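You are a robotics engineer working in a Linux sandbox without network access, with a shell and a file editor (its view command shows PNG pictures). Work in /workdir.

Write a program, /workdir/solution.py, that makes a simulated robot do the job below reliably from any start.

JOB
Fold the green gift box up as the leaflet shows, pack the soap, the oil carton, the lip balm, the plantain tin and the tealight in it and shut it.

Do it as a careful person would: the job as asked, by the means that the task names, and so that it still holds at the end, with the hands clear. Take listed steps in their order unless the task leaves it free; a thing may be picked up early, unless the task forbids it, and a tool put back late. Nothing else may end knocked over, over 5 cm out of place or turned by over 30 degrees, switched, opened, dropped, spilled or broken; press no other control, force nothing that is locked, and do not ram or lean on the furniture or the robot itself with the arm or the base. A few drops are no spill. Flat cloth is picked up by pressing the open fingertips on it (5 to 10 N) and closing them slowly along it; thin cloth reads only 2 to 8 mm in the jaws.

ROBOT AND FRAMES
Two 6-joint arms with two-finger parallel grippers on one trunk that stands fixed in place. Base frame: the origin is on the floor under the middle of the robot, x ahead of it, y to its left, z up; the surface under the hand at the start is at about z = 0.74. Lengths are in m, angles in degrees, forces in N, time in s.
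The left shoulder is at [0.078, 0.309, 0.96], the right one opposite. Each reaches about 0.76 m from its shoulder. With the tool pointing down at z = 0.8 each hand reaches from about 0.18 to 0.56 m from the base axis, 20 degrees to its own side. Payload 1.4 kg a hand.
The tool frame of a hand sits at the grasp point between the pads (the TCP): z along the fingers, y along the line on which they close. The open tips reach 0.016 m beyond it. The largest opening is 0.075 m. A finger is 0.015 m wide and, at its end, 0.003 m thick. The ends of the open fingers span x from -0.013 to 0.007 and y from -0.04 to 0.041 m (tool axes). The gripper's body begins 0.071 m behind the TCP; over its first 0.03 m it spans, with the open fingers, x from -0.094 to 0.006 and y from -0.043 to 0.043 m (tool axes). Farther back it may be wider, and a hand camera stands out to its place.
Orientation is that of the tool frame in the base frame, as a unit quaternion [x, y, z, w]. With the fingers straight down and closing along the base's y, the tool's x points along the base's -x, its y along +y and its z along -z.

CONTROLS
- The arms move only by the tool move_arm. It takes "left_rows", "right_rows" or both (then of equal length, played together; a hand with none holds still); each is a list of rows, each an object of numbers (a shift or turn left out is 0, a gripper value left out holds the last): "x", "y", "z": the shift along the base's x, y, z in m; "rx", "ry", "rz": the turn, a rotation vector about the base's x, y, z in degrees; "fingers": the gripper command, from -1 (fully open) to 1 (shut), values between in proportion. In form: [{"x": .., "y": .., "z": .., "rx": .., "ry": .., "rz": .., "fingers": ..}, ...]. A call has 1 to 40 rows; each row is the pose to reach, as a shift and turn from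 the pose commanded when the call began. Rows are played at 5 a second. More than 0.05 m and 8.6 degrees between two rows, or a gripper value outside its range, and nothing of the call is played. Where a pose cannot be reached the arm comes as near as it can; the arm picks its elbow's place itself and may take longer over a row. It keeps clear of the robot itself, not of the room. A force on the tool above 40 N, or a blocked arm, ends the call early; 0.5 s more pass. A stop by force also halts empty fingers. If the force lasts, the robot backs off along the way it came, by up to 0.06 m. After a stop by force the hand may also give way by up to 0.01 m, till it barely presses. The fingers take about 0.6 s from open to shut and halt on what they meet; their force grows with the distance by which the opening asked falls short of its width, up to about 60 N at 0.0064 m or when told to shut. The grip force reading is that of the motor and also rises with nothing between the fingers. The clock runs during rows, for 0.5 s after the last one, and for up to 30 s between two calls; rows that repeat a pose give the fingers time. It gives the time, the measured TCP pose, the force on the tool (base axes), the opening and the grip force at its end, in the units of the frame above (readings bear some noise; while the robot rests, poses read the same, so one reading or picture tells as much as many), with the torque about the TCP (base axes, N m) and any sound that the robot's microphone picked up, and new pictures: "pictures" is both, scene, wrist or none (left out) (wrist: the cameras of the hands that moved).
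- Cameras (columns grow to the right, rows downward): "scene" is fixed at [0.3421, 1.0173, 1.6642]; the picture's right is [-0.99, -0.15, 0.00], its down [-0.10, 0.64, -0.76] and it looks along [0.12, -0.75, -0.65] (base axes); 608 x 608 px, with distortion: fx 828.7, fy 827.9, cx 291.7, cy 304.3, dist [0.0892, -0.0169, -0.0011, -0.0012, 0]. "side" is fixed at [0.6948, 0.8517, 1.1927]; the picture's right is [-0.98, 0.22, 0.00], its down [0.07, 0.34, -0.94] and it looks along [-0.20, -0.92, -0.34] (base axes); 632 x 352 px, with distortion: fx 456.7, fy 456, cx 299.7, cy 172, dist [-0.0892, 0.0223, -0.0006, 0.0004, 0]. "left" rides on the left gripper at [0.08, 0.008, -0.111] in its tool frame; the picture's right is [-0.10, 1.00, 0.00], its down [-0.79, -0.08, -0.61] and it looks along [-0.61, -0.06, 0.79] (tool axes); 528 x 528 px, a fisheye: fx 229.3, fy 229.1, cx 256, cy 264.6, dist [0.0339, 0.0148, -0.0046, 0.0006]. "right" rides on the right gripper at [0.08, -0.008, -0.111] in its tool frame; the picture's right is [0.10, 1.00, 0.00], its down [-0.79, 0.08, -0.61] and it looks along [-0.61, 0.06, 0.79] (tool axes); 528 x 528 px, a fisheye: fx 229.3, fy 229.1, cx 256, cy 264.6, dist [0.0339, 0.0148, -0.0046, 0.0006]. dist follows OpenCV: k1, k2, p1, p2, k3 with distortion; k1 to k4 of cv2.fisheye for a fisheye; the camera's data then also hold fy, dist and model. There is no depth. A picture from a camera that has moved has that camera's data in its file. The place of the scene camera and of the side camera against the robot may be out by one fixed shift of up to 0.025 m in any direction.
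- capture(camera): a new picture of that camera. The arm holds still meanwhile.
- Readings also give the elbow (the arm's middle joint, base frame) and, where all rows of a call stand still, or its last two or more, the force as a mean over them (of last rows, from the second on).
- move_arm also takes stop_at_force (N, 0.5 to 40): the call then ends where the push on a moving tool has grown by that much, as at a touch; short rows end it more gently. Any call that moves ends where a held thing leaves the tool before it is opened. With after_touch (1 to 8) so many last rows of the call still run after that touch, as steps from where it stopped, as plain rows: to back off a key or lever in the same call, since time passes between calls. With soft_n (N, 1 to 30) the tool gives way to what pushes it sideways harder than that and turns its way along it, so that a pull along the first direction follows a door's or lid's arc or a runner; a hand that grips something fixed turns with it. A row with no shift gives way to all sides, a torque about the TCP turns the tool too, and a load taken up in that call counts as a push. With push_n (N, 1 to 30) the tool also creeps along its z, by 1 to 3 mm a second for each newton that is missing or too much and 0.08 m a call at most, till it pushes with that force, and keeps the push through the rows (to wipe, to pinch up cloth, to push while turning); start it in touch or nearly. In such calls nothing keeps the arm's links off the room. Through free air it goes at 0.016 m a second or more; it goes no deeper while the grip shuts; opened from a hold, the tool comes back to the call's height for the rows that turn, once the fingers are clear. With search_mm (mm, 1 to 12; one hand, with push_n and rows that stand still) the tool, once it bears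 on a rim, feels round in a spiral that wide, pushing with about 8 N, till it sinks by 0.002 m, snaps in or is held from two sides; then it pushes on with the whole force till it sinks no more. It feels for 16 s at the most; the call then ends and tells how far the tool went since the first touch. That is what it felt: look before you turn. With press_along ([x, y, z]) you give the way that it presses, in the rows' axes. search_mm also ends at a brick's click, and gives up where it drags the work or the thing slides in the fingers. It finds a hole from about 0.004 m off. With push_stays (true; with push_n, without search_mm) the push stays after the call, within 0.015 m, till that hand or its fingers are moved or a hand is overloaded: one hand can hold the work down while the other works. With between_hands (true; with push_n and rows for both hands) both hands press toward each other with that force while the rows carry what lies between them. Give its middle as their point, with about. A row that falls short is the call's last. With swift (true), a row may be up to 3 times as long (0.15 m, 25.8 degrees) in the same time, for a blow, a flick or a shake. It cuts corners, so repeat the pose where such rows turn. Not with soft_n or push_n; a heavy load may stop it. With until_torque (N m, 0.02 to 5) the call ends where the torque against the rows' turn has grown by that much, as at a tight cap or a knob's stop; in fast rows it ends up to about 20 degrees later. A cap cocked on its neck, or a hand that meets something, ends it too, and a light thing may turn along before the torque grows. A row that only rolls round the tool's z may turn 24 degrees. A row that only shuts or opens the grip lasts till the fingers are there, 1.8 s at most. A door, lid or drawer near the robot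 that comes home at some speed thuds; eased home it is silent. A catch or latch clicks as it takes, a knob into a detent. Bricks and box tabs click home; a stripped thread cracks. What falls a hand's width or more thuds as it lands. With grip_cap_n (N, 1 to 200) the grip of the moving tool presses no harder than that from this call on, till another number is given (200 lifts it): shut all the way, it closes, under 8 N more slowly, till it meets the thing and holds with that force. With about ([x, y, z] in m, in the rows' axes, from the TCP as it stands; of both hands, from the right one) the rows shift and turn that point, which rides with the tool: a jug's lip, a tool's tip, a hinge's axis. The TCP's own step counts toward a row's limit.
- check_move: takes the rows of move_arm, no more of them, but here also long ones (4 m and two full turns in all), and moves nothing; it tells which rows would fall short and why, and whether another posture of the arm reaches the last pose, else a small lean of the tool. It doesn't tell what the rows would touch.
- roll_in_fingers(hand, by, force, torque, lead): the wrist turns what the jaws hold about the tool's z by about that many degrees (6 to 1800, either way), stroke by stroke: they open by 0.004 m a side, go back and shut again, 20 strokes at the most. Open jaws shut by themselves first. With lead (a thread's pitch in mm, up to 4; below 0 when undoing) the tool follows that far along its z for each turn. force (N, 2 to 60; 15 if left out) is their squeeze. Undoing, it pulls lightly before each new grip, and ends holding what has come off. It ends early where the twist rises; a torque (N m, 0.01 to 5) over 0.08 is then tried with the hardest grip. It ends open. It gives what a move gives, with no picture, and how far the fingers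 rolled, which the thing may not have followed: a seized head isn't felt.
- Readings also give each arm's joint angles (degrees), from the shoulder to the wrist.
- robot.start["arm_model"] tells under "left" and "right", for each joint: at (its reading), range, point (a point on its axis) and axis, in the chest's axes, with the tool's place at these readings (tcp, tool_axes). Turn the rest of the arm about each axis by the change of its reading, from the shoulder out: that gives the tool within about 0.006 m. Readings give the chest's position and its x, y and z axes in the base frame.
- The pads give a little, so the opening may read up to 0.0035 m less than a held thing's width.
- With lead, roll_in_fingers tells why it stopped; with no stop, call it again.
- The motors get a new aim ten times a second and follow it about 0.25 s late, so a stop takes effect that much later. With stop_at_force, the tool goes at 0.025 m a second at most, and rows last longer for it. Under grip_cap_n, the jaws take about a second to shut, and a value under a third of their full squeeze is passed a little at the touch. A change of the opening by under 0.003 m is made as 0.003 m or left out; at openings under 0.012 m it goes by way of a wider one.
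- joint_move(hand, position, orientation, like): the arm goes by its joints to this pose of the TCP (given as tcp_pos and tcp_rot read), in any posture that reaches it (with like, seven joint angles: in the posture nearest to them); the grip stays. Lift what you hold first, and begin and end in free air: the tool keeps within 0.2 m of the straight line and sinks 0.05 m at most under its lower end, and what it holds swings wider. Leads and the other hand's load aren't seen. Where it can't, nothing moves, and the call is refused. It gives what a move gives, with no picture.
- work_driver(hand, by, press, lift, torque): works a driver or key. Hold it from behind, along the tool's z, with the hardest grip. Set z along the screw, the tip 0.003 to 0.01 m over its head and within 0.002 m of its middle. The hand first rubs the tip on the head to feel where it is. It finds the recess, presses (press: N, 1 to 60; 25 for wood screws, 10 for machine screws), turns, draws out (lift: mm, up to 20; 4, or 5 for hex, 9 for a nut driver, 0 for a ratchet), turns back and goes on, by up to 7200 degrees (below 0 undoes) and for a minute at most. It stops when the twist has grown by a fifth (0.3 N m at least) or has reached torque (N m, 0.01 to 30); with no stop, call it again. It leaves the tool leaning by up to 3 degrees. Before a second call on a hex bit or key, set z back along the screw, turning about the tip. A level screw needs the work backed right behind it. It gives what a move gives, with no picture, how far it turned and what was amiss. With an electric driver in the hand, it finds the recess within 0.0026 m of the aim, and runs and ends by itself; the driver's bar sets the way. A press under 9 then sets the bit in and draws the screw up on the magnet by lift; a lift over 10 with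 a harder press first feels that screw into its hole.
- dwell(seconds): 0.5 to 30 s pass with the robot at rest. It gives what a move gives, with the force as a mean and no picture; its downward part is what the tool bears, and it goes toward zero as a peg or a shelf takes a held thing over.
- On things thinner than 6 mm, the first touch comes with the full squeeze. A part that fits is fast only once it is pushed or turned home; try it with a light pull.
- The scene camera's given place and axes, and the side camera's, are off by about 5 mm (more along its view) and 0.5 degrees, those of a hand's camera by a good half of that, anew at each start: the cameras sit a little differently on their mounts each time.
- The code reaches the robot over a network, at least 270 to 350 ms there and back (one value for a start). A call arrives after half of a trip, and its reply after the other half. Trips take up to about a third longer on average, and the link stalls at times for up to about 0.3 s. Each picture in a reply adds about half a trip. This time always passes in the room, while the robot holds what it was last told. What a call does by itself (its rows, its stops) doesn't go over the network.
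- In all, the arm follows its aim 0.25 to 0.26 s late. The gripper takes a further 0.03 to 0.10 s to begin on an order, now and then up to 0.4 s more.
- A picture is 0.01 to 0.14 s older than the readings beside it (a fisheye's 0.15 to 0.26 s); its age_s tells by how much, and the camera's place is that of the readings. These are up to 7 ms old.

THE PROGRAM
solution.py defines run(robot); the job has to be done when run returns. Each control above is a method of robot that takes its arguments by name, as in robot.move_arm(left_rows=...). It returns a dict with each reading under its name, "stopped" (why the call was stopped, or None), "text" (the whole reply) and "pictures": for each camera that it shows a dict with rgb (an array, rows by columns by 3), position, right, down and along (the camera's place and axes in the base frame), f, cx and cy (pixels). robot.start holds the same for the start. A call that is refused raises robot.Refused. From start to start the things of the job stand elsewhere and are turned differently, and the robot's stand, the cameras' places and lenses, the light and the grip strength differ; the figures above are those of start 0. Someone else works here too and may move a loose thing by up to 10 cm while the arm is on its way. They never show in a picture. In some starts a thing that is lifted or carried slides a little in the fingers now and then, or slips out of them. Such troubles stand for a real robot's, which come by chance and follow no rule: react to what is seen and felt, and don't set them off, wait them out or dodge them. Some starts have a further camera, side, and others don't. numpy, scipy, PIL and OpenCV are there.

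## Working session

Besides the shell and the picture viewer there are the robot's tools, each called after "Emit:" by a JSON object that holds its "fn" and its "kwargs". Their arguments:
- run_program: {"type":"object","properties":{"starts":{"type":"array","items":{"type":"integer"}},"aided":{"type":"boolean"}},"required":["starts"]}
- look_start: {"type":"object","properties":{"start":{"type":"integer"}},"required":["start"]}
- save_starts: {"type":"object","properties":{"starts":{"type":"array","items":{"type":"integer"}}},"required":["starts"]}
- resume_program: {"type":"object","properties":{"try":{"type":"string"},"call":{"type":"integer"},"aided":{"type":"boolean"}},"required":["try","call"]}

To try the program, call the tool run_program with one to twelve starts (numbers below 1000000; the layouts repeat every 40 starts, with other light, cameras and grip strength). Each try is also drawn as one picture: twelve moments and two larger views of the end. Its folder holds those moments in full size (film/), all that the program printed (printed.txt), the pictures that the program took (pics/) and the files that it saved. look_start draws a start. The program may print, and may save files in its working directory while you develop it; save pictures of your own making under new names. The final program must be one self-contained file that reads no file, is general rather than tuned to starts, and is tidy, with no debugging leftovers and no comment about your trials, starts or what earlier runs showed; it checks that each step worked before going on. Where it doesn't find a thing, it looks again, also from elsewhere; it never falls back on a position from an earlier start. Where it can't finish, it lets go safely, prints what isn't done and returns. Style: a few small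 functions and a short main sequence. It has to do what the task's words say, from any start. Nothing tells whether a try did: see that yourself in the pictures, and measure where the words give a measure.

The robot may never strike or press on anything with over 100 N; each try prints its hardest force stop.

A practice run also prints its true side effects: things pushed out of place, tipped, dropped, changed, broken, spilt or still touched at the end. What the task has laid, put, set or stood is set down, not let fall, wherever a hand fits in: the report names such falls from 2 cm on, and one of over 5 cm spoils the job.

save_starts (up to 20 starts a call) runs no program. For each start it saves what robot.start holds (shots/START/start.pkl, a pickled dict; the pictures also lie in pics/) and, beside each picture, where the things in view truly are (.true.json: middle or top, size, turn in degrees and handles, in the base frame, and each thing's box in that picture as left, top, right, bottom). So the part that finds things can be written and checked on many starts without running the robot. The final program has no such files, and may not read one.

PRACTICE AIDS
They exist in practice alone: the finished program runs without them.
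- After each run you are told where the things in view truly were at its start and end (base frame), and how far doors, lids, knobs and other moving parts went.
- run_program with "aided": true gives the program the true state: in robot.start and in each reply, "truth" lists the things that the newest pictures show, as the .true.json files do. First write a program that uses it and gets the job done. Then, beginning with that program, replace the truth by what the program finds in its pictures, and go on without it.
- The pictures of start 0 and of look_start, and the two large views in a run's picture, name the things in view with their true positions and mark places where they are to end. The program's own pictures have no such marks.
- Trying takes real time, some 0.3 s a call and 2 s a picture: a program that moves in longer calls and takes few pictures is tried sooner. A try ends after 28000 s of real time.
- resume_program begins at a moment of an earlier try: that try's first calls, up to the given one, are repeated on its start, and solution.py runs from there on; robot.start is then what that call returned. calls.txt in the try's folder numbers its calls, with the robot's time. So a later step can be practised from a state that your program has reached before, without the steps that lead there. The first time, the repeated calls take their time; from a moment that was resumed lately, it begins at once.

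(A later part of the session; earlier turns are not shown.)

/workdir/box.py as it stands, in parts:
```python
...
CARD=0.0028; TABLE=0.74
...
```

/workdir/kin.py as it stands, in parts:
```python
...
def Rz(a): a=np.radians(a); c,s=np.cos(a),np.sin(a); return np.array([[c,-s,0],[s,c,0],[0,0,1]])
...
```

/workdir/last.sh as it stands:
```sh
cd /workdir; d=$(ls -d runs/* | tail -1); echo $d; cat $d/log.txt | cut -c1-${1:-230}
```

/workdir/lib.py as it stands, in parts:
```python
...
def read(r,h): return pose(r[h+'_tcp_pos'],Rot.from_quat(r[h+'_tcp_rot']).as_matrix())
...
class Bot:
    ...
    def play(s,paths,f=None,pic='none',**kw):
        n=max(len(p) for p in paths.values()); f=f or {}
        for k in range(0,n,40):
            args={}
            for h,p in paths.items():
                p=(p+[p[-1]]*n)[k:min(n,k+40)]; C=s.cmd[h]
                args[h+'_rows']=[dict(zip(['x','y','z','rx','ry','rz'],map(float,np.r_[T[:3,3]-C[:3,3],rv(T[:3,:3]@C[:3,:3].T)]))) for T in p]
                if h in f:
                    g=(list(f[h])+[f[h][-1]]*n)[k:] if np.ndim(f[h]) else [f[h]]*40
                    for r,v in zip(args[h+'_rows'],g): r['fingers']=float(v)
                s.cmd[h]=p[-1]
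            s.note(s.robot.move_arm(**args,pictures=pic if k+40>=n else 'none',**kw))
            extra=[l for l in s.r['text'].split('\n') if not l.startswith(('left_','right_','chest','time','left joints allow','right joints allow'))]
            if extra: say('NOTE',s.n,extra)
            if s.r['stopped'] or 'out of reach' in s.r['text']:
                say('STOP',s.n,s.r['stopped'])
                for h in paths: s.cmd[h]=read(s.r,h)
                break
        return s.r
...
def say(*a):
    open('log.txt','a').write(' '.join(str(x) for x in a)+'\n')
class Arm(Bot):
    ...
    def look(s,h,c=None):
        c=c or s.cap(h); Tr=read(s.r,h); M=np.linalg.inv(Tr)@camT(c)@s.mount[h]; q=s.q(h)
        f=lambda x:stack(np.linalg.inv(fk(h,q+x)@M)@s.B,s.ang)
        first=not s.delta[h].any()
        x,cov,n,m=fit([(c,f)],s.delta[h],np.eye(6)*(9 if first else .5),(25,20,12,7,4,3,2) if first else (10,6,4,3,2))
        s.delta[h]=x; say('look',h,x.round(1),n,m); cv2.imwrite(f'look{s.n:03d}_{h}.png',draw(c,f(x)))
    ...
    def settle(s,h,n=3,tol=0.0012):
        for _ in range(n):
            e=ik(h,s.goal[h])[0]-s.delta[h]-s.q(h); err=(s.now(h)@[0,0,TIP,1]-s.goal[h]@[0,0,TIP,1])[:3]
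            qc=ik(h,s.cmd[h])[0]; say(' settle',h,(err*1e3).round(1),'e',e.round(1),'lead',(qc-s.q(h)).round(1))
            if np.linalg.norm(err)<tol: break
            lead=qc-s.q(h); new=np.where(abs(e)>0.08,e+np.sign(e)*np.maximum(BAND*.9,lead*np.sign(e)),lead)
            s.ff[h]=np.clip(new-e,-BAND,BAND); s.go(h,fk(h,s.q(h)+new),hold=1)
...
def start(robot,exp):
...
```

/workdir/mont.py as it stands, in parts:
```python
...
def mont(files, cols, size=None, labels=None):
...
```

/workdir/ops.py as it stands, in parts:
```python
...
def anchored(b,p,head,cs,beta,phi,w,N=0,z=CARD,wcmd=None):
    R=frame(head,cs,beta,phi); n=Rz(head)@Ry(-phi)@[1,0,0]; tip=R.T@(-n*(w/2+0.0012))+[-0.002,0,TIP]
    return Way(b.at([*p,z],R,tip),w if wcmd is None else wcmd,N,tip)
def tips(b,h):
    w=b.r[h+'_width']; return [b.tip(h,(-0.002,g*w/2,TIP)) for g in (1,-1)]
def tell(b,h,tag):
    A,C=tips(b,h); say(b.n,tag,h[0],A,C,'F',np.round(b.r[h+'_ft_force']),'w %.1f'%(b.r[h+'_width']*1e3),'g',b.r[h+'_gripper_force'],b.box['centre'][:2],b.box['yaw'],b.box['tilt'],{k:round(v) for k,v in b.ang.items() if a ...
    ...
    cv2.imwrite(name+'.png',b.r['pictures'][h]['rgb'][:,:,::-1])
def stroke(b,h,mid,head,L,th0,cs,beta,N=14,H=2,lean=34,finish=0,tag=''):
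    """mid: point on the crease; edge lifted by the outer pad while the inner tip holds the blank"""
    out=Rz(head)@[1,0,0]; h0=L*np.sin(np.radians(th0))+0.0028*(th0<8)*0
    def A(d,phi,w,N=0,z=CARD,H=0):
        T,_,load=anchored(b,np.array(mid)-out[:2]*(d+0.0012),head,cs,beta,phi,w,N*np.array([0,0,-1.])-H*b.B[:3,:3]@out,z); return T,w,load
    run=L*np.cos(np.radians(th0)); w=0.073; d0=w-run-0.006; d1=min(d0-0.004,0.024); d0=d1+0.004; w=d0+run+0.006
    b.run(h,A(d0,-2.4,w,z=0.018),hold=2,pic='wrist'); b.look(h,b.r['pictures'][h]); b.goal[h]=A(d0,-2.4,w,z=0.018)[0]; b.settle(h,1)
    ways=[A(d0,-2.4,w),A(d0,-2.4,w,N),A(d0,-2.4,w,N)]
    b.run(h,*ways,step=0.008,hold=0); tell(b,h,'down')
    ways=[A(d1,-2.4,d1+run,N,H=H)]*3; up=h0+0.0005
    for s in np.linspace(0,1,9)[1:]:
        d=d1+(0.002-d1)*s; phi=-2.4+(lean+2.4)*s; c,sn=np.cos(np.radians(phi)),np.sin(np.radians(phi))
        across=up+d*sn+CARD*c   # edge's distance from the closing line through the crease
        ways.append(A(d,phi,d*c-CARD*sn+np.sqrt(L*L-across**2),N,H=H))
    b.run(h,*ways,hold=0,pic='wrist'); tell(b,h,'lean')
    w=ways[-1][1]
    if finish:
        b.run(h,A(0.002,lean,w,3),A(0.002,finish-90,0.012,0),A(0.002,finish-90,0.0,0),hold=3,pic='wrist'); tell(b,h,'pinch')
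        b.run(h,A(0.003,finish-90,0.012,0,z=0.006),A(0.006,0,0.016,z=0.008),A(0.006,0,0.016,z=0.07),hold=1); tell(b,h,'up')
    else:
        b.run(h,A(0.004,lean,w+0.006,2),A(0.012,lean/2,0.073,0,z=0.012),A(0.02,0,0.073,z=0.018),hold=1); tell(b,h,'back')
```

```bash
cd /workdir; python - <<'E'
s=open('lib.py').read()
s=s.replace("'right joints allow'))","'right joints allow','stops so far'))").replace("if extra: say('NOTE',s.n,extra)","if extra and not s.r['stopped']: say('NOTE',s.n,extra)").replace("say('STOP',s.n,s.r['stopped'])","say('STOP',s.n,s.r['stopped']); raise Exception('stop')")
open('lib.py','w').write(s)
s=open('ops.py').read()
s=s[:s.index('def stroke')]+'''def stroke(b,h,mid,head,L,th0,cs,beta,N=10,H=2,lean=34,finish=0,tag=''):
    """mid: point on the crease; edge lifted by the outer pad while the inner tip holds the blank"""
    out=Rz(head)@[1,0,0]; h0=L*np.sin(np.radians(th0)); mid=np.array(mid,float)
    def A(d,phi,w,N=0,z=CARD,H=0):
        return anchored(b,mid-out[:2]*(d+0.0012),head,cs,beta,phi,w,N*np.array([0,0,-1.])-H*b.B[:3,:3]@out,z)
    run=L*np.cos(np.radians(th0)); d0=min(0.074-run-0.005,0.028); w=d0+run+0.005
    b.run(h,A(d0,-2.4,w,z=0.03),hold=1,pic='wrist'); b.look(h,b.r['pictures'][h])
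    b.run(h,A(d0,-2.4,w,z=0.010),step=0.008,hold=0); b.settle(h,1)
    b.run(h,A(d0,-2.4,w),A(d0,-2.4,w,2),A(d0,-2.4,w,4),A(d0,-2.4,w,7),A(d0,-2.4,w,N),step=0.004,hold=0); tell(b,h,'down')
    t=np.array(tips(b,h))/1e3-[*mid,0]; d0=-(t@out).min(); mid+=(t.mean(0)-out*(t.mean(0)@out))[:2]; d1=d0-0.004
    ways=[A(d0+(d1-d0)*s,-2.4,w+(d1+run-w)*s,N,H=H*s) for s in (.25,.5,.75,1,1)]; up=h0+0.0005
    b.run(h,*ways,hold=0); tell(b,h,'grip'); ways=[]
    for s in np.linspace(0,1,9)[1:]:
        d=d1+(0.002-d1)*s; phi=-2.4+(lean+2.4)*s; c,sn=np.cos(np.radians(phi)),np.sin(np.radians(phi))
        across=up+d*sn+CARD*c   # edge's distance from the closing line through the crease
        ways.append(A(d,phi,d*c-CARD*sn+np.sqrt(L*L-across**2),N,H=H))
    b.run(h,*ways,hold=0,pic='wrist'); tell(b,h,'lean')
    w=ways[-1][1]
    if finish:
        b.run(h,A(0.002,lean,w,3),A(0.002,finish-90,0.012,0),A(0.002,finish-90,0.0,0),hold=3,pic='wrist'); tell(b,h,'pinch')
        b.run(h,A(0.003,finish-90,0.012,0,z=0.006),A(0.006,0,0.016,z=0.008),A(0.006,0,0.016,z=0.07),hold=1); tell(b,h,'up')
    else:
        b.run(h,A(0.004,lean,w+0.006,2),A(0.012,lean/2,0.073,0,z=0.012),A(0.02,0,0.073,z=0.03),hold=1); tell(b,h,'back')
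'''
open('ops.py','w').write(s)
E
```

```text
(no output)
```

Emit:
{"fn": "resume_program", "kwargs": {"try": "runs/014_start3", "call": 2, "aided": true}}

```text
start 3: the program ran to its end; ended at 47 s after 21 calls; force stops 0; side effects: none; picture: runs/018_start3/film.png
truly, at the start (base frame, m): green gift box middle [0.477, 0.001, 0.741], turned 172.0 degrees; soap middle [0.408, 0.374, 0.75], turned 77.0 degrees; green gift box inside top [0.477, -0.001, 0.743], turned 172.0 degrees; oil carton middle [0.396, -0.38, 0.751], turned -65.0 degrees; lip balm middle [0.394, -0.317, 0.751], turned -94.0 degrees; plantain tin middle [0.339, 0.295, 0.749], turned -113.0 degrees; tealight middle [0.486, 0.3, 0.748], turned -102.0 degrees; green gift box right back ear middle [0.34, -0.071, 0.741], turned to 0.0 degrees (shut 90.0, open 0.0); green gift box right lid wing middle [0.337, -0.161, 0.741], turned to 0.0 degrees (shut 90.0, open 0.0); green gift box right side middle [0.353, 0.019, 0.741], turned to 0.0 degrees (shut 90.0, open 0.0); green gift box back wall middle [0.464, -0.089, 0.741], turned to -0.0 degrees (shut 90.0, open 0.0); green gift box right front ear middle [0.366, 0.11, 0.741], turned to -0.0 degrees (shut 90.0, open 0.0); green gift box lid middle [0.452, -0.175, 0.741], turned to -0.0 degrees (shut 90.0, open 0.0); green gift box lid flap middle [0.44, -0.255, 0.741], turned to 0.0 degrees (shut 90.0, open 0.0); green gift box front wall middle [0.491, 0.091, 0.741], turned to -0.0 degrees (shut 90.0, open 0.0); green gift box wall top middle [0.495, 0.119, 0.741], turned to -0.0 degrees (shut 90.0, open 0.0)
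truly, at the end (base frame, m): green gift box middle [0.477, 0.003, 0.742], turned 172.0 degrees; soap middle [0.408, 0.374, 0.75], turned 77.0 degrees; green gift box inside top [0.477, 0.001, 0.743], turned 172.0 degrees; oil carton middle [0.396, -0.38, 0.751], turned -65.0 degrees; lip balm middle [0.394, -0.317, 0.751], turned -94.0 degrees; plantain tin middle [0.339, 0.295, 0.749], turned -113.0 degrees; tealight middle [0.486, 0.3, 0.748], turned -102.0 degrees; green gift box lid flap middle [0.44, -0.253, 0.742], turned to 0.9 degrees (shut 90.0, open 0.0); green gift box lid middle [0.451, -0.172, 0.741], turned to 0.0 degrees (shut 90.0, open 0.0); green gift box right lid wing middle [0.337, -0.158, 0.742], turned to 0.2 degrees (shut 90.0, open 0.0); green gift box left lid wing middle [0.565, -0.192, 0.742], turned to 0.2 degrees (shut 90.0, open 0.0); green gift box back wall middle [0.464, -0.087, 0.742], turned to -0.0 degrees (shut 90.0, open 0.0); green gift box right back ear middle [0.339, -0.068, 0.742], turned to 0.0 degrees (shut 90.0, open 0.0); green gift box left back ear middle [0.589, -0.105, 0.742], turned to 0.1 degrees (shut 90.0, open 0.0); green gift box right side middle [0.353, 0.022, 0.742], turned to 0.0 degrees (shut 90.0, open 0.0); green gift box left side middle [0.602, -0.015, 0.742], turned to 0.0 degrees (shut 90.0, open 0.0)
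truly, parts that move: green gift box right back ear turns from 90 (shut) to 0 (open) degrees: 0 at the start, 0 to 0 on the way, 0 at the end; green gift box right lid wing turns from 90 (shut) to 0 (open) degrees: 0 at the start, 0 to 0.2 on the way, 0.2 at the end; green gift box right side turns from 90 (shut) to 0 (open) degrees: 0 at the start, 0 to 0 on the way, 0 at the end; green gift box back wall turns from 90 (shut) to 0 (open) degrees: -0 at the start, -0 to -0 on the way, -0 at the end; green gift box right front ear turns from 90 (shut) to 0 (open) degrees: -0 at the start, -0 to -0 on the way, -0 at the end; green gift box lid turns from 90 (shut) to 0 (open) degrees: -0 at the start, -0 to -0 on the way, 0 at the end; green gift box lid flap turns from 90 (shut) to 0 (open) degrees: 0 at the start, 0 to 1.3 on the way, 0.9 at the end; green gift box front wall turns from 90 (shut) to 0 (open) degrees: -0 at the start, -0 to -0 on the way, -0 at the end
```

```bash
cd /workdir; ./last.sh 200
```

```text
runs/018_start3
resumed /workdir/runs/014_start3/snaps.pkl 2
look right [-0.1  0.8 -0.3  0.5  0.2  2.6] 185 244
 settle right [-5.2 -0.2 -2.5] e [-0.1 -0.1 -0.5 -0.3  0.   0.1] lead [ 0.4  1.2  0.4 -0.9  0.6  0.8]
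6 down r [  -4.5 -212.2   -1.8] [  -4.6 -282.2   -3.7] F [ 2.  1. 15.] w 70.0 g 0.1 [0.477, 0.001] 172.0 0 {}
7 grip r [  -6.1 -217.6   -0.2] [  -6.2 -277.    -2. ] F [-0. -2.  6.] w 59.5 g 0.1 [0.478, 0.001] 172.0 0 {'flap': 1}
8 lean r [  -6.6 -226.8   -0.9] [  -5.9 -258.9   18.2] F [-4. -3. 10.] w 37.4 g 0.0 [0.478, 0.005] 172.0 0 {}
9 back r [  -5.9 -221.6   28.5] [  -6.  -294.7   29.2] F [ 7.  2. -3.] w 73.1 g 0.0 [0.478, 0.005] 172.0 0 {}
look right [ 0.3  0.4 -0.7  0.9  0.6  2.4] 187 243
 settle right [-4.9 -0.3 -1.1] e [-0.1  0.1 -0.4 -0.5 -0.2 -0.3] lead [-0.4  1.4  0.5 -1.2 -0.7  0.4]
13 down r [   0.5 -210.8    3. ] [   0.8 -280.8    0.3] F [ 1.  2. 16.] w 70.0 g 0.1 [0.478, 0.005] 172.0 0 {}
14 grip r [  -0.7 -213.7    2.6] [  -0.1 -275.5    0.5] F [-6. -2. 15.] w 61.9 g 4.1 [0.478, 0.004] 172.0 0 {}
15 lean r [  -0.8 -221.4    4. ] [  -0.5 -252.3   22.4] F [-4. -2. 13.] w 36.0 g 0.1 [0.478, 0.006] 172.0 0 {'flap': 1}
16 back r [   0.1 -218.5   28.5] [  -0.  -291.9   29.4] F [ 6.  2. -1.] w 73.4 g 0.0 [0.477, 0.004] 172.0 0 {'flap': 1}
look right [ 0.3  0.7 -0.8  0.9  0.7  2.5] 190 247
 settle right [-5.1  0.2 -2.6] e [-0.1 -0.1 -0.5 -0.2  0.1 -0.4] lead [-0.5  1.2  0.4 -0.8 -0.5  0.3]
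20 down r [  -1.3 -212.6    1.1] [  -1.2 -282.6   -1.1] F [ 1.  2. 15.] w 70.0 g 0.1 [0.477, 0.004] 172.0 0 {'flap': 1}
21 grip r [  -2.4 -214.3    1.3] [  -2.1 -274.5   -0.4] F [ 3. -3.  9.] w 60.2 g 5.1 [0.477, 0.002] 172.0 0 {'flap': 1}
22 lean r [  -4.  -222.1    2.5] [  -3.3 -254.1   21.2] F [-4. -2. 12.] w 37.1 g 0.0 [0.478, 0.004] 172.0 0 {'flap': 1}
23 back r [  -3.2 -219.2   27.7] [  -3.5 -292.6   28.5] F [ 8.  3. -3.] w 73.4 g 0.1 [0.477, 0.003] 172.0 0 {'flap': 1}
```

```bash
cd /workdir; python - <<'E'
s=open('ops.py').read()
a=s.index("    t=np.array(tips(b,h))"); e=s.index("    w=ways[-1][1]\n")
s=s[:a]+'''    t=np.array(tips(b,h))/1e3-[*mid,0]; d0=-(t@out).min(); mid+=(t.mean(0)-out*(t.mean(0)@out))[:2]; d1=d0-0.005
    ways=[A(d0+(d1-d0)*s,-2.4,w+(d1+run-0.001-w)*s,N,H=H*s) for s in (.2,.4,.6,.8,1,1)]; up=h0+0.0005
    b.run(h,*ways,hold=0); tell(b,h,'grip')
    def B(phi,d):
        c,sn=np.cos(np.radians(phi)),np.sin(np.radians(phi)); across=up+d*sn+CARD*c
        return A(d,phi,d*c-CARD*sn+np.sqrt(L*L-across**2)-0.001,N,H=H)
    b.run(h,*[B(phi,d1) for phi in (-1.5,-0.5,0.5,1.5,2.5,4)],hold=0); tell(b,h,'4')
    b.run(h,*[B(phi,d1-0.0035) for phi in (4,5,6,8,10,12)],hold=0); tell(b,h,'12')
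    ways=[B(12+(lean-12)*s,d1-0.0035+(0.0055-d1)*s) for s in np.linspace(0,1,10)[1:]]
    b.run(h,*ways,hold=0,pic='wrist'); tell(b,h,'lean')
'''+s[e:]
s=s.replace("N=10,H=2","N=13,H=4").replace("z=0.03),hold=1,pic='wrist'","z=0.03),hold=2,pic='wrist'")
open('ops.py','w').write(s)
E
```

```text
(no output)
```

Emit:
{"fn": "resume_program", "kwargs": {"try": "runs/014_start3", "call": 2, "aided": true}}

```text
start 3: the program ran to its end; ended at 62 s after 27 calls; force stops 0; side effects: none; picture: runs/019_start3/film.png
truly, at the start (base frame, m): green gift box middle [0.477, 0.001, 0.741], turned 172.0 degrees; soap middle [0.408, 0.374, 0.75], turned 77.0 degrees; green gift box inside top [0.477, -0.001, 0.743], turned 172.0 degrees; oil carton middle [0.396, -0.38, 0.751], turned -65.0 degrees; lip balm middle [0.394, -0.317, 0.751], turned -94.0 degrees; plantain tin middle [0.339, 0.295, 0.749], turned -113.0 degrees; tealight middle [0.486, 0.3, 0.748], turned -102.0 degrees; green gift box right back ear middle [0.34, -0.071, 0.741], turned to 0.0 degrees (shut 90.0, open 0.0); green gift box right lid wing middle [0.337, -0.161, 0.741], turned to 0.0 degrees (shut 90.0, open 0.0); green gift box right side middle [0.353, 0.019, 0.741], turned to 0.0 degrees (shut 90.0, open 0.0); green gift box back wall middle [0.464, -0.089, 0.741], turned to -0.0 degrees (shut 90.0, open 0.0); green gift box right front ear middle [0.366, 0.11, 0.741], turned to -0.0 degrees (shut 90.0, open 0.0); green gift box lid middle [0.452, -0.175, 0.741], turned to -0.0 degrees (shut 90.0, open 0.0); green gift box lid flap middle [0.44, -0.255, 0.741], turned to 0.0 degrees (shut 90.0, open 0.0); green gift box front wall middle [0.491, 0.091, 0.741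], turned to -0.0 degrees (shut 90.0, open 0.0); green gift box wall top middle [0.495, 0.119, 0.741], turned to -0.0 degrees (shut 90.0, open 0.0)
truly, at the end (base frame, m): green gift box middle [0.473, -0.011, 0.742], turned 171.0 degrees; soap middle [0.408, 0.374, 0.75], turned 77.0 degrees; green gift box inside top [0.473, -0.013, 0.743], turned 171.0 degrees; oil carton middle [0.396, -0.38, 0.751], turned -65.0 degrees; lip balm middle [0.394, -0.317, 0.751], turned -94.0 degrees; plantain tin middle [0.339, 0.295, 0.749], turned -113.0 degrees; tealight middle [0.486, 0.3, 0.748], turned -102.0 degrees; green gift box lid flap middle [0.434, -0.267, 0.742], turned to 1.0 degrees (shut 90.0, open 0.0); green gift box lid middle [0.447, -0.186, 0.742], turned to -0.0 degrees (shut 90.0, open 0.0); green gift box right lid wing middle [0.332, -0.172, 0.742], turned to 0.2 degrees (shut 90.0, open 0.0); green gift box left lid wing middle [0.56, -0.207, 0.742], turned to 0.2 degrees (shut 90.0, open 0.0); green gift box back wall middle [0.46, -0.101, 0.742], turned to -0.0 degrees (shut 90.0, open 0.0); green gift box right back ear middle [0.335, -0.082, 0.742], turned to 0.0 degrees (shut 90.0, open 0.0); green gift box left back ear middle [0.584, -0.12, 0.742], turned to 0.0 degrees (shut 90.0, open 0.0); green gift box right side middle [0.349, 0.008, 0.742], turned to 0.0 degrees (shut 90.0, open 0.0); green gift box left side middle [0.598, -0.03, 0.742], turned to 0.0 degrees (shut 90.0, open 0.0)
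truly, parts that move: green gift box right back ear turns from 90 (shut) to 0 (open) degrees: 0 at the start, 0 to 0 on the way, 0 at the end; green gift box right lid wing turns from 90 (shut) to 0 (open) degrees: 0 at the start, 0 to 0.2 on the way, 0.2 at the end; green gift box right side turns from 90 (shut) to 0 (open) degrees: 0 at the start, 0 to 0 on the way, 0 at the end; green gift box back wall turns from 90 (shut) to 0 (open) degrees: -0 at the start, -0 to -0 on the way, -0 at the end; green gift box right front ear turns from 90 (shut) to 0 (open) degrees: -0 at the start, -0 to -0 on the way, -0 at the end; green gift box lid turns from 90 (shut) to 0 (open) degrees: -0 at the start, -0 to -0 on the way, -0 at the end; green gift box lid flap turns from 90 (shut) to 0 (open) degrees: 0 at the start, 0 to 8.3 on the way, 1 at the end; green gift box front wall turns from 90 (shut) to 0 (open) degrees: -0 at the start, -0 to -0 on the way, -0 at the end
```

```bash
cd /workdir; ./last.sh 200 | grep -v settle
```

```text
runs/019_start3
resumed /workdir/runs/014_start3/snaps.pkl 2
look right [ 0.   0.6 -0.6  0.6  0.3  2.7] 182 240
6 down r [  -1.7 -213.9    0.4] [  -2.4 -283.6   -1.8] F [-0.  1. 17.] w 69.7 g 0.1 [0.477, 0.001] 172.0 0 {}
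7 grip r [  -3.3 -217.3    1.8] [  -3.2 -274.1   -0.1] F [-1. -4.  7.] w 56.8 g 4.1 [0.477, 0.001] 172.0 0 {'flap': 1}
8 4 r [  -3.8 -216.3    0.6] [  -3.7 -273.     3.6] F [-5. -7. 14.] w 56.8 g 2.1 [0.477, 0.001] 172.0 0 {'flap': 8}
9 12 r [  -3.8 -220.2    1. ] [  -3.1 -270.3   10.6] F [-5. -6. 13.] w 51.0 g 0.0 [0.477, 0.003] 172.0 0 {'flap': 1}
10 lean r [  -5.1 -218.9    0.8] [  -4.6 -250.8   19.7] F [-3. -5. 14.] w 37.1 g 0.1 [0.477, 0.002] 172.0 0 {'flap': 1}
11 back r [  -3.3 -217.4   27.5] [  -3.4 -290.5   28.5] F [ 7.  2. -2.] w 73.1 g 0.1 [0.476, -0.001] 172.0 0 {'flap': 1}
look right [ 0.3  0.6 -0.9  0.7  0.5  2.6] 194 250
15 down r [  -1.5 -211.4    1. ] [  -1.3 -281.3   -1. ] F [ 1.  0. 18.] w 70.0 g 0.1 [0.476, -0.001] 172.0 0 {'flap': 1}
16 grip r [  -2.2 -213.8    2.2] [  -2.  -273.3    0.1] F [ 2. -4. 12.] w 59.5 g 8.2 [0.476, -0.002] 172.0 0 {'flap': 1}
17 4 r [  -2.5 -212.9    1.6] [  -2.3 -272.1    4.3] F [-5. -6. 14.] w 59.2 g 6.7 [0.476, -0.002] 172.0 0 {'flap': 8}
18 12 r [  -2.4 -216.5    1.9] [  -1.9 -269.3   11.8] F [-5. -7. 15.] w 53.7 g 0.0 [0.476, 0.0] 172.0 0 {}
19 lean r [  -3.8 -215.5    2. ] [  -3.5 -246.5   19.8] F [-3. -4. 14.] w 35.7 g 0.0 [0.476, -0.001] 172.0 0 {}
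20 back r [   0.9 -216.3   28.1] [   2.1 -289.1   29.1] F [ 6.  2. -1.] w 72.8 g 0.0 [0.475, -0.006] 171.0 0 {}
look right [ 0.5  0.3 -0.2  0.6  0.6  3.4] 197 249
24 down r [  -1.5 -211.4    0.7] [  -1.1 -283.7   -1.6] F [ 2.  3. 20.] w 72.4 g 0.2 [0.475, -0.006] 171.0 0 {}
25 grip r [  -1.7 -213.6    1.2] [  -1.1 -273.    -1.1] F [ 2. -3. 12.] w 59.5 g 5.5 [0.474, -0.008] 171.0 0 {}
26 4 r [  -1.9 -212.9    0.8] [  -1.3 -272.1    3.8] F [-6. -7. 15.] w 59.2 g 4.1 [0.474, -0.008] 171.0 0 {'flap': 7}
27 12 r [  -2.7 -216.9    1.2] [  -2.2 -269.7   11.2] F [-5. -7. 13.] w 53.7 g 0.1 [0.475, -0.006] 171.0 0 {'flap': 1}
28 lean r [  -2.6 -215.9    1.5] [  -2.  -246.7   19.1] F [-4. -5. 15.] w 35.4 g 0.1 [0.474, -0.007] 171.0 0 {'flap': 1}
29 back r [  -2.7 -216.6   28.7] [  -3.1 -289.7   29.7] F [ 7.  2. -2.] w 73.1 g 0.2 [0.473, -0.011] 171.0 0 {'flap': 1}
```

```bash
cd /workdir; python - <<'E'
s=open('ops.py').read()
s=s[:s.index('def stroke')]+'''def lift(b,h,mid,head,L,th0,cs,beta,N=13,H=2,lean=34,cap=6):
    out=Rz(head)@[1,0,0]; mid=np.array(mid,float)
    def A(d,phi,w,N=0,z=CARD,H=0,wcmd=None):
        return anchored(b,mid-out[:2]*(d+0.0012),head,cs,beta,phi,w,N*np.array([0,0,-1.])-H*b.B[:3,:3]@out,z,wcmd)
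    run=L*np.cos(np.radians(th0)); d=0.002; w=d+run+0.008
    b.run(h,A(d,-3,w,z=0.03),hold=2,pic='wrist',grip_cap_n=200); b.look(h,b.r['pictures'][h])
    b.run(h,A(d,-3,w,z=0.010),step=0.008,hold=0); b.settle(h,2)
    b.run(h,A(d,-3,w),A(d,-3,w,2),A(d,-3,w,4),A(d,-3,w,7),A(d,-3,w,10),A(d,-3,w,N),step=0.004,hold=0); tell(b,h,'down')
    t=np.array(tips(b,h))/1e3-[*mid,0]; d=-(t@out).min(); mid+=(t.mean(0)-out*(t.mean(0)@out))[:2]
    b.w[h]=0; b.run(h,A(d,-3,d+run,N,H=H,wcmd=0),hold=4,grip_cap_n=cap); tell(b,h,'grip'); w=b.r[h+'_width']
    b.run(h,*[A(d,phi,w,N,H=H,wcmd=0) for phi in (-2,-1,0,1.5,3,5,7,9,12,15,18,21,24,27,30,lean)],hold=0); tell(b,h,'lean')
    w=b.w[h]=w+0.006
    b.run(h,A(d,lean,w,3),A(d+.002,lean*.7,w+.006,0,z=0.008),A(d+.004,lean*.3,w+.012,z=0.03),A(d+.004,0,w+.012,z=0.03),hold=1,grip_cap_n=200); tell(b,h,'back')
def crease(b,h,mid,head,L,th0,cs,beta,top=128):
    out=Rz(head)@[1,0,0]; mid=np.array(mid,float)
    def A(x,z,w,phi=0,N=0,wcmd=None): return anchored(b,mid+out[:2]*(x-0.0012),head,cs,beta,phi,w,N,z,wcmd)
    t=np.radians(th0); depth=min(0.018,L*np.sin(t)-0.002); z=L*np.sin(t)+0.0014-depth
    x0=(z-0.0035)/np.tan(t)-0.006; w=L*np.cos(t)+0.006-x0
    b.run(h,A(x0,0.035+z,w),hold=2,pic='wrist'); b.look(h,b.r['pictures'][h])
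    b.run(h,A(x0,z+.001,w),step=0.008,hold=0); b.settle(h,1); tell(b,h,'down')
    for ths in np.array_split(np.linspace(th0,90,10),3):
        ways=[]
        for t in np.radians(ths):
            w=depth/np.tan(t)+CARD/np.sin(t)-0.001; ways+=[A(L*np.cos(t)+0.0014*np.sin(t)-w,L*np.sin(t)+0.0014-depth,w,N=2)]*2
        b.run(h,*ways,hold=0); tell(b,h,'wedge%d'%ths[-1])
    r=L-depth; P=lambda phi,w,r=r,wcmd=None:A(-r*np.sin(np.radians(phi))-w/2*np.cos(np.radians(phi)),0.0014+r*np.cos(np.radians(phi))-w/2*np.sin(np.radians(phi)),w,phi,0,wcmd)
    b.run(h,*[P(phi,CARD,wcmd=0) for phi in np.linspace(0,top-90,9)],hold=1); tell(b,h,'over')
    b.run(h,*[P(phi,CARD,wcmd=0) for phi in np.linspace(top-90,0,7)],P(0,0.016),P(0,0.016,L+0.03),hold=1,pic='wrist'); tell(b,h,'up')
'''
open('ops.py','w').write(s)
E
cat > solution.py <<'E'
import sys; sys.path.insert(0,'/workdir')
from ops import *
def run(robot): start(robot,exp)
def exp(b):
    for k in range(3):
        if b.ang['flap']<17: lift(b,'right',(0,-0.2386),-90,0.0374,b.ang['flap'],1,15)
    if b.ang['flap']>10: crease(b,'right',(0,-0.2386),-90,0.0374,b.ang['flap'],1,15,135)
E
```

```text
(no output)
```

Emit:
{"fn": "resume_program", "kwargs": {"try": "runs/014_start3", "call": 2, "aided": true}}

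```text
start 3: the program ran to its end; ended at 54 s after 22 calls; force stops 0; side effects: none; picture: runs/020_start3/film.png
truly, at the start (base frame, m): green gift box middle [0.477, 0.001, 0.741], turned 172.0 degrees; soap middle [0.408, 0.374, 0.75], turned 77.0 degrees; green gift box inside top [0.477, -0.001, 0.743], turned 172.0 degrees; oil carton middle [0.396, -0.38, 0.751], turned -65.0 degrees; lip balm middle [0.394, -0.317, 0.751], turned -94.0 degrees; plantain tin middle [0.339, 0.295, 0.749], turned -113.0 degrees; tealight middle [0.486, 0.3, 0.748], turned -102.0 degrees; green gift box right back ear middle [0.34, -0.071, 0.741], turned to 0.0 degrees (shut 90.0, open 0.0); green gift box right lid wing middle [0.337, -0.161, 0.741], turned to 0.0 degrees (shut 90.0, open 0.0); green gift box right side middle [0.353, 0.019, 0.741], turned to 0.0 degrees (shut 90.0, open 0.0); green gift box back wall middle [0.464, -0.089, 0.741], turned to -0.0 degrees (shut 90.0, open 0.0); green gift box right front ear middle [0.366, 0.11, 0.741], turned to -0.0 degrees (shut 90.0, open 0.0); green gift box lid middle [0.452, -0.175, 0.741], turned to -0.0 degrees (shut 90.0, open 0.0); green gift box lid flap middle [0.44, -0.255, 0.741], turned to 0.0 degrees (shut 90.0, open 0.0); green gift box front wall middle [0.491, 0.091, 0.741], turned to -0.0 degrees (shut 90.0, open 0.0); green gift box wall top middle [0.495, 0.119, 0.741], turned to -0.0 degrees (shut 90.0, open 0.0)
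truly, at the end (base frame, m): green gift box middle [0.473, -0.017, 0.742], turned 171.0 degrees; soap middle [0.408, 0.374, 0.75], turned 77.0 degrees; green gift box inside top [0.473, -0.018, 0.743], turned 171.0 degrees; oil carton middle [0.396, -0.38, 0.751], turned -65.0 degrees; lip balm middle [0.394, -0.317, 0.751], turned -94.0 degrees; plantain tin middle [0.339, 0.295, 0.749], turned -113.0 degrees; tealight middle [0.486, 0.3, 0.748], turned -102.0 degrees; green gift box lid flap middle [0.433, -0.272, 0.742], turned to 0.0 degrees (shut 90.0, open 0.0); green gift box lid middle [0.446, -0.192, 0.742], turned to -0.0 degrees (shut 90.0, open 0.0); green gift box right lid wing middle [0.331, -0.177, 0.742], turned to 0.1 degrees (shut 90.0, open 0.0); green gift box left lid wing middle [0.559, -0.212, 0.742], turned to 0.1 degrees (shut 90.0, open 0.0); green gift box back wall middle [0.459, -0.107, 0.742], turned to -0.0 degrees (shut 90.0, open 0.0); green gift box right back ear middle [0.334, -0.087, 0.742], turned to 0.0 degrees (shut 90.0, open 0.0); green gift box left back ear middle [0.583, -0.126, 0.742], turned to 0.0 degrees (shut 90.0, open 0.0); green gift box right side middle [0.348, 0.003, 0.742], turned to 0.0 degrees (shut 90.0, open 0.0); green gift box left side middle [0.598, -0.036, 0.742], turned to 0.0 degrees (shut 90.0, open 0.0)
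truly, parts that move: green gift box right back ear turns from 90 (shut) to 0 (open) degrees: 0 at the start, 0 to 0 on the way, 0 at the end; green gift box right lid wing turns from 90 (shut) to 0 (open) degrees: 0 at the start, 0 to 0.1 on the way, 0.1 at the end; green gift box right side turns from 90 (shut) to 0 (open) degrees: 0 at the start, 0 to 0 on the way, 0 at the end; green gift box back wall turns from 90 (shut) to 0 (open) degrees: -0 at the start, -0 to -0 on the way, -0 at the end; green gift box right front ear turns from 90 (shut) to 0 (open) degrees: -0 at the start, -0 to -0 on the way, -0 at the end; green gift box lid turns from 90 (shut) to 0 (open) degrees: -0 at the start, -0.1 to -0 on the way, -0 at the end; green gift box lid flap turns from 90 (shut) to 0 (open) degrees: 0 at the start, 0 to 0.9 on the way, 0 at the end; green gift box front wall turns from 90 (shut) to 0 (open) degrees: -0 at the start, -0 to -0 on the way, -0 at the end
```

```bash
cd /workdir; ./last.sh 200 | grep -v settle
```

```text
runs/020_start3
resumed /workdir/runs/014_start3/snaps.pkl 2
look right [ 0.4  0.6 -0.6  0.6  0.4  3. ] 191 240
6 down r [  -1.6 -238.     0.5] [  -1.7 -284.9   -1.8] F [ 2.  1. 18.] w 46.9 g 0.1 [0.477, 0.001] 172.0 0 {}
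7 grip r [  -2.5 -235.6    1.1] [  -2.5 -273.    -1. ] F [ 4. -3. 14.] w 37.4 g 6.1 [0.477, -0.001] 172.0 0 {}
8 lean r [  -7.4 -232.4    1.1] [  -7.2 -241.8    6.7] F [-4. -3. 11.] w 10.9 g 0.1 [0.477, -0.003] 172.0 0 {}
9 back r [  -3.  -232.9   27.9] [  -3.1 -286.6   28.3] F [ 8.  2. -2.] w 53.7 g 0.2 [0.476, -0.007] 172.0 0 {}
look right [ 0.3  0.7 -0.9  0.7  0.5  2.8] 190 235
13 down r [  -3.  -237.8    0. ] [  -2.9 -285.3   -2. ] F [ 1.  1. 18.] w 47.6 g 0.1 [0.476, -0.007] 172.0 0 {}
14 grip r [  -2.  -237.4    1. ] [  -2.  -274.4   -1. ] F [ 3. -2. 11.] w 37.1 g 4.8 [0.475, -0.008] 172.0 0 {}
15 lean r [  -4.6 -233.     0.9] [  -4.5 -241.6    5.9] F [-3. -2. 10.] w 9.9 g 0.1 [0.475, -0.01] 172.0 0 {}
16 back r [  -0.8 -234.4   28.1] [   0.1 -287.7   28.7] F [ 7.  3. -1.] w 53.4 g 0.0 [0.474, -0.013] 171.0 0 {}
look right [ 0.5  0.3 -0.   0.5  0.5  3.6] 202 247
21 down r [  -0.8 -238.7    0.3] [  -0.6 -286.3   -2.1] F [ 3.  2. 19.] w 47.6 g 0.1 [0.474, -0.013] 171.0 0 {}
22 grip r [  -1.7 -237.9    0.6] [  -1.6 -273.3   -1.2] F [ 1. -4. 17.] w 35.4 g 14.7 [0.474, -0.015] 171.0 0 {'flap': 1}
23 lean r [  -2.2 -240.6    1.1] [  -2.2 -240.6    1.1] F [-3. -5. 10.] w 0.0 g 31.8 [0.473, -0.017] 171.0 0 {}
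24 back r [  -3.3 -237.6   28. ] [  -3.4 -291.7   28.8] F [ 6.  1. -3.] w 54.1 g 0.1 [0.473, -0.017] 171.0 0 {}
```

```bash
cd /workdir; cat > solution.py <<'E'
import sys; sys.path.insert(0,'/workdir')
from ops import *
def run(robot): start(robot,exp)
def exp(b):
    h='right'; head,cs,beta,L=-90,1,15,0.0374; out=Rz(head)@[1,0,0]; N=13; H=2; ims=[]
    for d in (0.003,0.010):
        mid=np.array([0,-0.2386])
        def A(d,phi,w,N=0,z=CARD,H=0,wcmd=None):
            return anchored(b,mid-out[:2]*(d+0.0012),head,cs,beta,phi,w,N*np.array([0,0,-1.])-H*b.B[:3,:3]@out,z,wcmd)
        w=d+L+0.008
        b.run(h,A(d,-3,w,z=0.012),hold=2,grip_cap_n=200); b.settle(h,2)
        b.run(h,A(d,-3,w),A(d,-3,w,2),A(d,-3,w,4),A(d,-3,w,7),A(d,-3,w,10),A(d,-3,w,N),step=0.004,hold=0); tell(b,h,'down')
        b.run(h,*[A(d,-3,w-k*0.003,N,H=H) for k in (1,2,3,4,4)],hold=1,pic='wrist'); tell(b,h,'grip'); w=b.w[h]; ims.append(b.r['pictures'][h]['rgb'])
        for phi in (-1,1,3,6,10):
            b.run(h,A(d,phi,w,N,H=H),turn=1,hold=0,pic='wrist' if phi in (1,6) else 'none'); tell(b,h,str(phi))
            if phi in (1,6): ims.append(b.r['pictures'][h]['rgb'])
        b.run(h,A(d,10,w,0),A(d,5,w,0,z=0.015))
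    from mont import mont
    cv2.imwrite('/workdir/v/a.png',mont([cv2.resize(i[215:285,195:305,::-1],None,fx=5,fy=5,interpolation=cv2.INTER_CUBIC) for i in ims],3))
E
```

```text
(no output)
```

Emit:
{"fn": "resume_program", "kwargs": {"try": "runs/014_start3", "call": 2, "aided": true}}

```text
start 3: the program ran to its end; ended at 43 s after 22 calls; force stops 0; side effects: none; picture: runs/021_start3/film.png
truly, at the start (base frame, m): green gift box middle [0.477, 0.001, 0.741], turned 172.0 degrees; soap middle [0.408, 0.374, 0.75], turned 77.0 degrees; green gift box inside top [0.477, -0.001, 0.743], turned 172.0 degrees; oil carton middle [0.396, -0.38, 0.751], turned -65.0 degrees; lip balm middle [0.394, -0.317, 0.751], turned -94.0 degrees; plantain tin middle [0.339, 0.295, 0.749], turned -113.0 degrees; tealight middle [0.486, 0.3, 0.748], turned -102.0 degrees; green gift box right back ear middle [0.34, -0.071, 0.741], turned to 0.0 degrees (shut 90.0, open 0.0); green gift box right lid wing middle [0.337, -0.161, 0.741], turned to 0.0 degrees (shut 90.0, open 0.0); green gift box right side middle [0.353, 0.019, 0.741], turned to 0.0 degrees (shut 90.0, open 0.0); green gift box back wall middle [0.464, -0.089, 0.741], turned to -0.0 degrees (shut 90.0, open 0.0); green gift box right front ear middle [0.366, 0.11, 0.741], turned to -0.0 degrees (shut 90.0, open 0.0); green gift box lid middle [0.452, -0.175, 0.741], turned to -0.0 degrees (shut 90.0, open 0.0); green gift box lid flap middle [0.44, -0.255, 0.741], turned to 0.0 degrees (shut 90.0, open 0.0); green gift box front wall middle [0.491, 0.091, 0.741], turned to -0.0 degrees (shut 90.0, open 0.0); green gift box wall top middle [0.495, 0.119, 0.741], turned to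 -0.0 degrees (shut 90.0, open 0.0)
truly, at the end (base frame, m): green gift box middle [0.477, -0.005, 0.742], turned 172.0 degrees; soap middle [0.408, 0.374, 0.75], turned 77.0 degrees; green gift box inside top [0.477, -0.007, 0.743], turned 172.0 degrees; oil carton middle [0.396, -0.38, 0.751], turned -65.0 degrees; lip balm middle [0.394, -0.317, 0.751], turned -94.0 degrees; plantain tin middle [0.339, 0.295, 0.749], turned -113.0 degrees; tealight middle [0.486, 0.3, 0.748], turned -102.0 degrees; green gift box lid flap middle [0.44, -0.261, 0.742], turned to 0.0 degrees (shut 90.0, open 0.0); green gift box lid middle [0.451, -0.18, 0.741], turned to 0.0 degrees (shut 90.0, open 0.0); green gift box right lid wing middle [0.337, -0.167, 0.742], turned to 0.1 degrees (shut 90.0, open 0.0); green gift box left lid wing middle [0.565, -0.2, 0.742], turned to 0.1 degrees (shut 90.0, open 0.0); green gift box back wall middle [0.464, -0.095, 0.742], turned to -0.0 degrees (shut 90.0, open 0.0); green gift box right back ear middle [0.339, -0.077, 0.742], turned to 0.0 degrees (shut 90.0, open 0.0); green gift box left back ear middle [0.589, -0.113, 0.742], turned to -0.0 degrees (shut 90.0, open 0.0); green gift box right side middle [0.352, 0.013, 0.742], turned to 0.0 degrees (shut 90.0, open 0.0); green gift box left side middle [0.602, -0.023, 0.742], turned to 0.0 degrees (shut 90.0, open 0.0)
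truly, parts that move: green gift box right back ear turns from 90 (shut) to 0 (open) degrees: 0 at the start, 0 to 0 on the way, 0 at the end; green gift box right lid wing turns from 90 (shut) to 0 (open) degrees: 0 at the start, 0 to 0.1 on the way, 0.1 at the end; green gift box right side turns from 90 (shut) to 0 (open) degrees: 0 at the start, 0 to 0 on the way, 0 at the end; green gift box back wall turns from 90 (shut) to 0 (open) degrees: -0 at the start, -0.1 to -0 on the way, -0 at the end; green gift box right front ear turns from 90 (shut) to 0 (open) degrees: -0 at the start, -0 to -0 on the way, -0 at the end; green gift box lid turns from 90 (shut) to 0 (open) degrees: -0 at the start, -0 to 0.1 on the way, 0 at the end; green gift box lid flap turns from 90 (shut) to 0 (open) degrees: 0 at the start, -0.7 to 13.4 on the way, 0 at the end; green gift box front wall turns from 90 (shut) to 0 (open) degrees: -0 at the start, -0 to -0 on the way, -0 at the end
```

```bash
cd /workdir; ./last.sh 200 | grep -v settle
```

```text
runs/021_start3
resumed /workdir/runs/014_start3/snaps.pkl 2
6 down r [  -2.5 -237.8    1.5] [  -2.7 -285.7   -0.6] F [ 2.  1. 19.] w 47.9 g 0.0 [0.477, 0.001] 172.0 0 {}
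7 grip r [  -3.6 -234.8    1.3] [  -3.5 -273.6   -0.5] F [-6. -4. 16.] w 38.8 g 11.5 [0.477, -0.001] 172.0 0 {}
8 -1 r [  -3.5 -234.5    1.4] [  -3.4 -273.3    0.6] F [-6. -5. 16.] w 38.8 g 11.0 [0.477, -0.001] 172.0 0 {'flap': 2}
9 1 r [  -3.7 -234.4    1.7] [  -3.6 -273.2    1.9] F [-7. -4. 16.] w 38.8 g 11.1 [0.477, -0.001] 172.0 0 {'flap': 4}
10 3 r [  -3.6 -234.     1.9] [  -3.5 -272.7    3.6] F [-6. -5. 16.] w 38.8 g 10.8 [0.477, -0.001] 172.0 0 {'flap': 6}
11 6 r [  -3.8 -233.6    1.9] [  -3.6 -272.2    5.5] F [-6. -5. 16.] w 38.8 g 10.0 [0.477, -0.001] 172.0 0 {'flap': 9}
12 10 r [  -3.9 -233.1    2. ] [  -3.8 -271.4    8.1] F [-6. -6. 16.] w 38.8 g 9.6 [0.477, -0.001] 172.0 0 {'flap': 12}
17 down r [  -1.1 -230.8    1.8] [  -1.3 -286.2   -0.7] F [ 2.  3. 19.] w 55.4 g 0.0 [0.477, -0.001] 172.0 0 {}
18 grip r [  -2.3 -228.5    1.5] [  -2.3 -273.3   -0.4] F [-5. -5. 16.] w 44.9 g 8.8 [0.477, -0.005] 172.0 0 {}
19 -1 r [  -2.3 -228.5    1.4] [  -2.2 -273.4    0.5] F [-5. -4. 17.] w 44.9 g 8.8 [0.477, -0.005] 172.0 0 {'flap': 2}
20 1 r [  -2.5 -228.1    1.6] [  -2.4 -273.     2.2] F [-5. -5. 16.] w 44.9 g 8.4 [0.477, -0.005] 172.0 0 {'flap': 4}
21 3 r [  -2.4 -228.     1.7] [  -2.3 -272.4    3.7] F [-6. -5. 16.] w 44.5 g 8.1 [0.477, -0.005] 172.0 0 {'flap': 6}
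22 6 r [  -2.5 -227.4    1.8] [  -2.3 -271.7    6. ] F [-5. -5. 16.] w 44.5 g 7.5 [0.477, -0.005] 172.0 0 {'flap': 9}
23 10 r [  -2.6 -226.7    1.8] [  -2.4 -270.6    8.8] F [-5. -5. 15.] w 44.5 g 6.6 [0.477, -0.005] 172.0 0 {'flap': 13}
```

View /workdir/v/a.png

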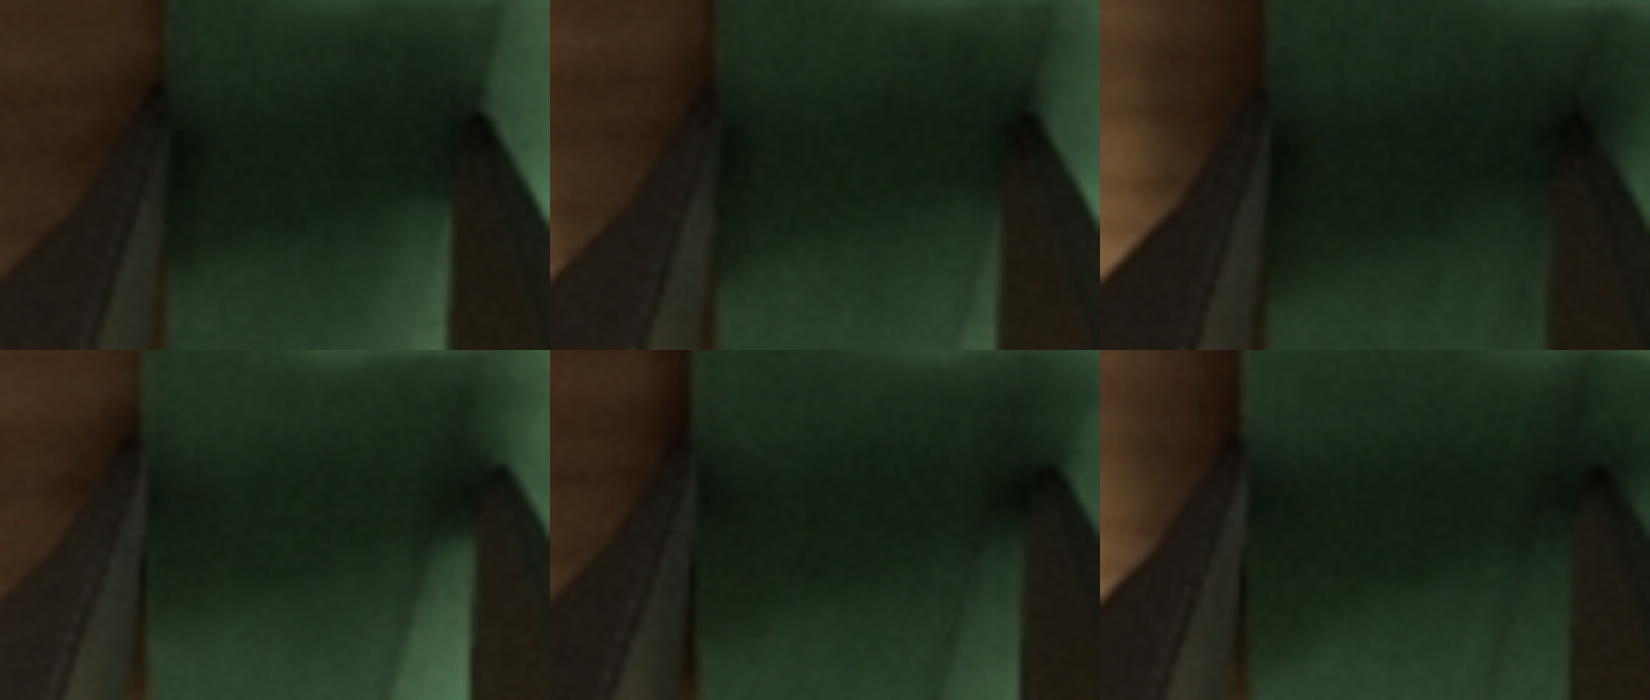

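```bash
cd /workdir; python - <<'E'
s=open('ops.py').read()
a=s.index("    b.w[h]=0; b.run(h,A(d,-3,d+run"); e=s.index("def crease")
s=s[:a]+'''    w1=d+run-0.003
    b.run(h,*[A(d,-3,x,N,H=H) for x in np.linspace(w,w1,5)[1:]],hold=1); tell(b,h,'grip'); w=w1
    for _ in range(2):
        if b.r[h+'_gripper_force']>5.5: break
        w-=0.0031; b.run(h,A(d,-3,w,N,H=H),hold=2); tell(b,h,'more')
    b.run(h,*[A(d,phi,w,N,H=H) for phi in (-2,-1,0,1.5,3,5,7,9,12,15,18,21,24,27,30,lean)],hold=0); tell(b,h,'lean')
    b.run(h,A(d,lean,w+.012,3),A(d,lean,w+.016,3),A(d+.002,lean*.7,w+.016,0,z=0.012),A(d+.004,0,w+.016,z=0.03),hold=1); tell(b,h,'back')
'''+s[e:]
s=s.replace("d=0.002; w=d+run+0.008","d=0.005; w=d+run+0.006")
open('ops.py','w').write(s)
E
cat > solution.py <<'E'
import sys; sys.path.insert(0,'/workdir')
from ops import *
def run(robot): start(robot,exp)
def exp(b):
    for k in range(3):
        if b.ang['flap']<13: lift(b,'right',(0,-0.2386),-90,0.0374,b.ang['flap'],1,15)
    if b.ang['flap']>10: crease(b,'right',(0,-0.2386),-90,0.0374,b.ang['flap'],1,15,135)
E
```

```text
(no output)
```

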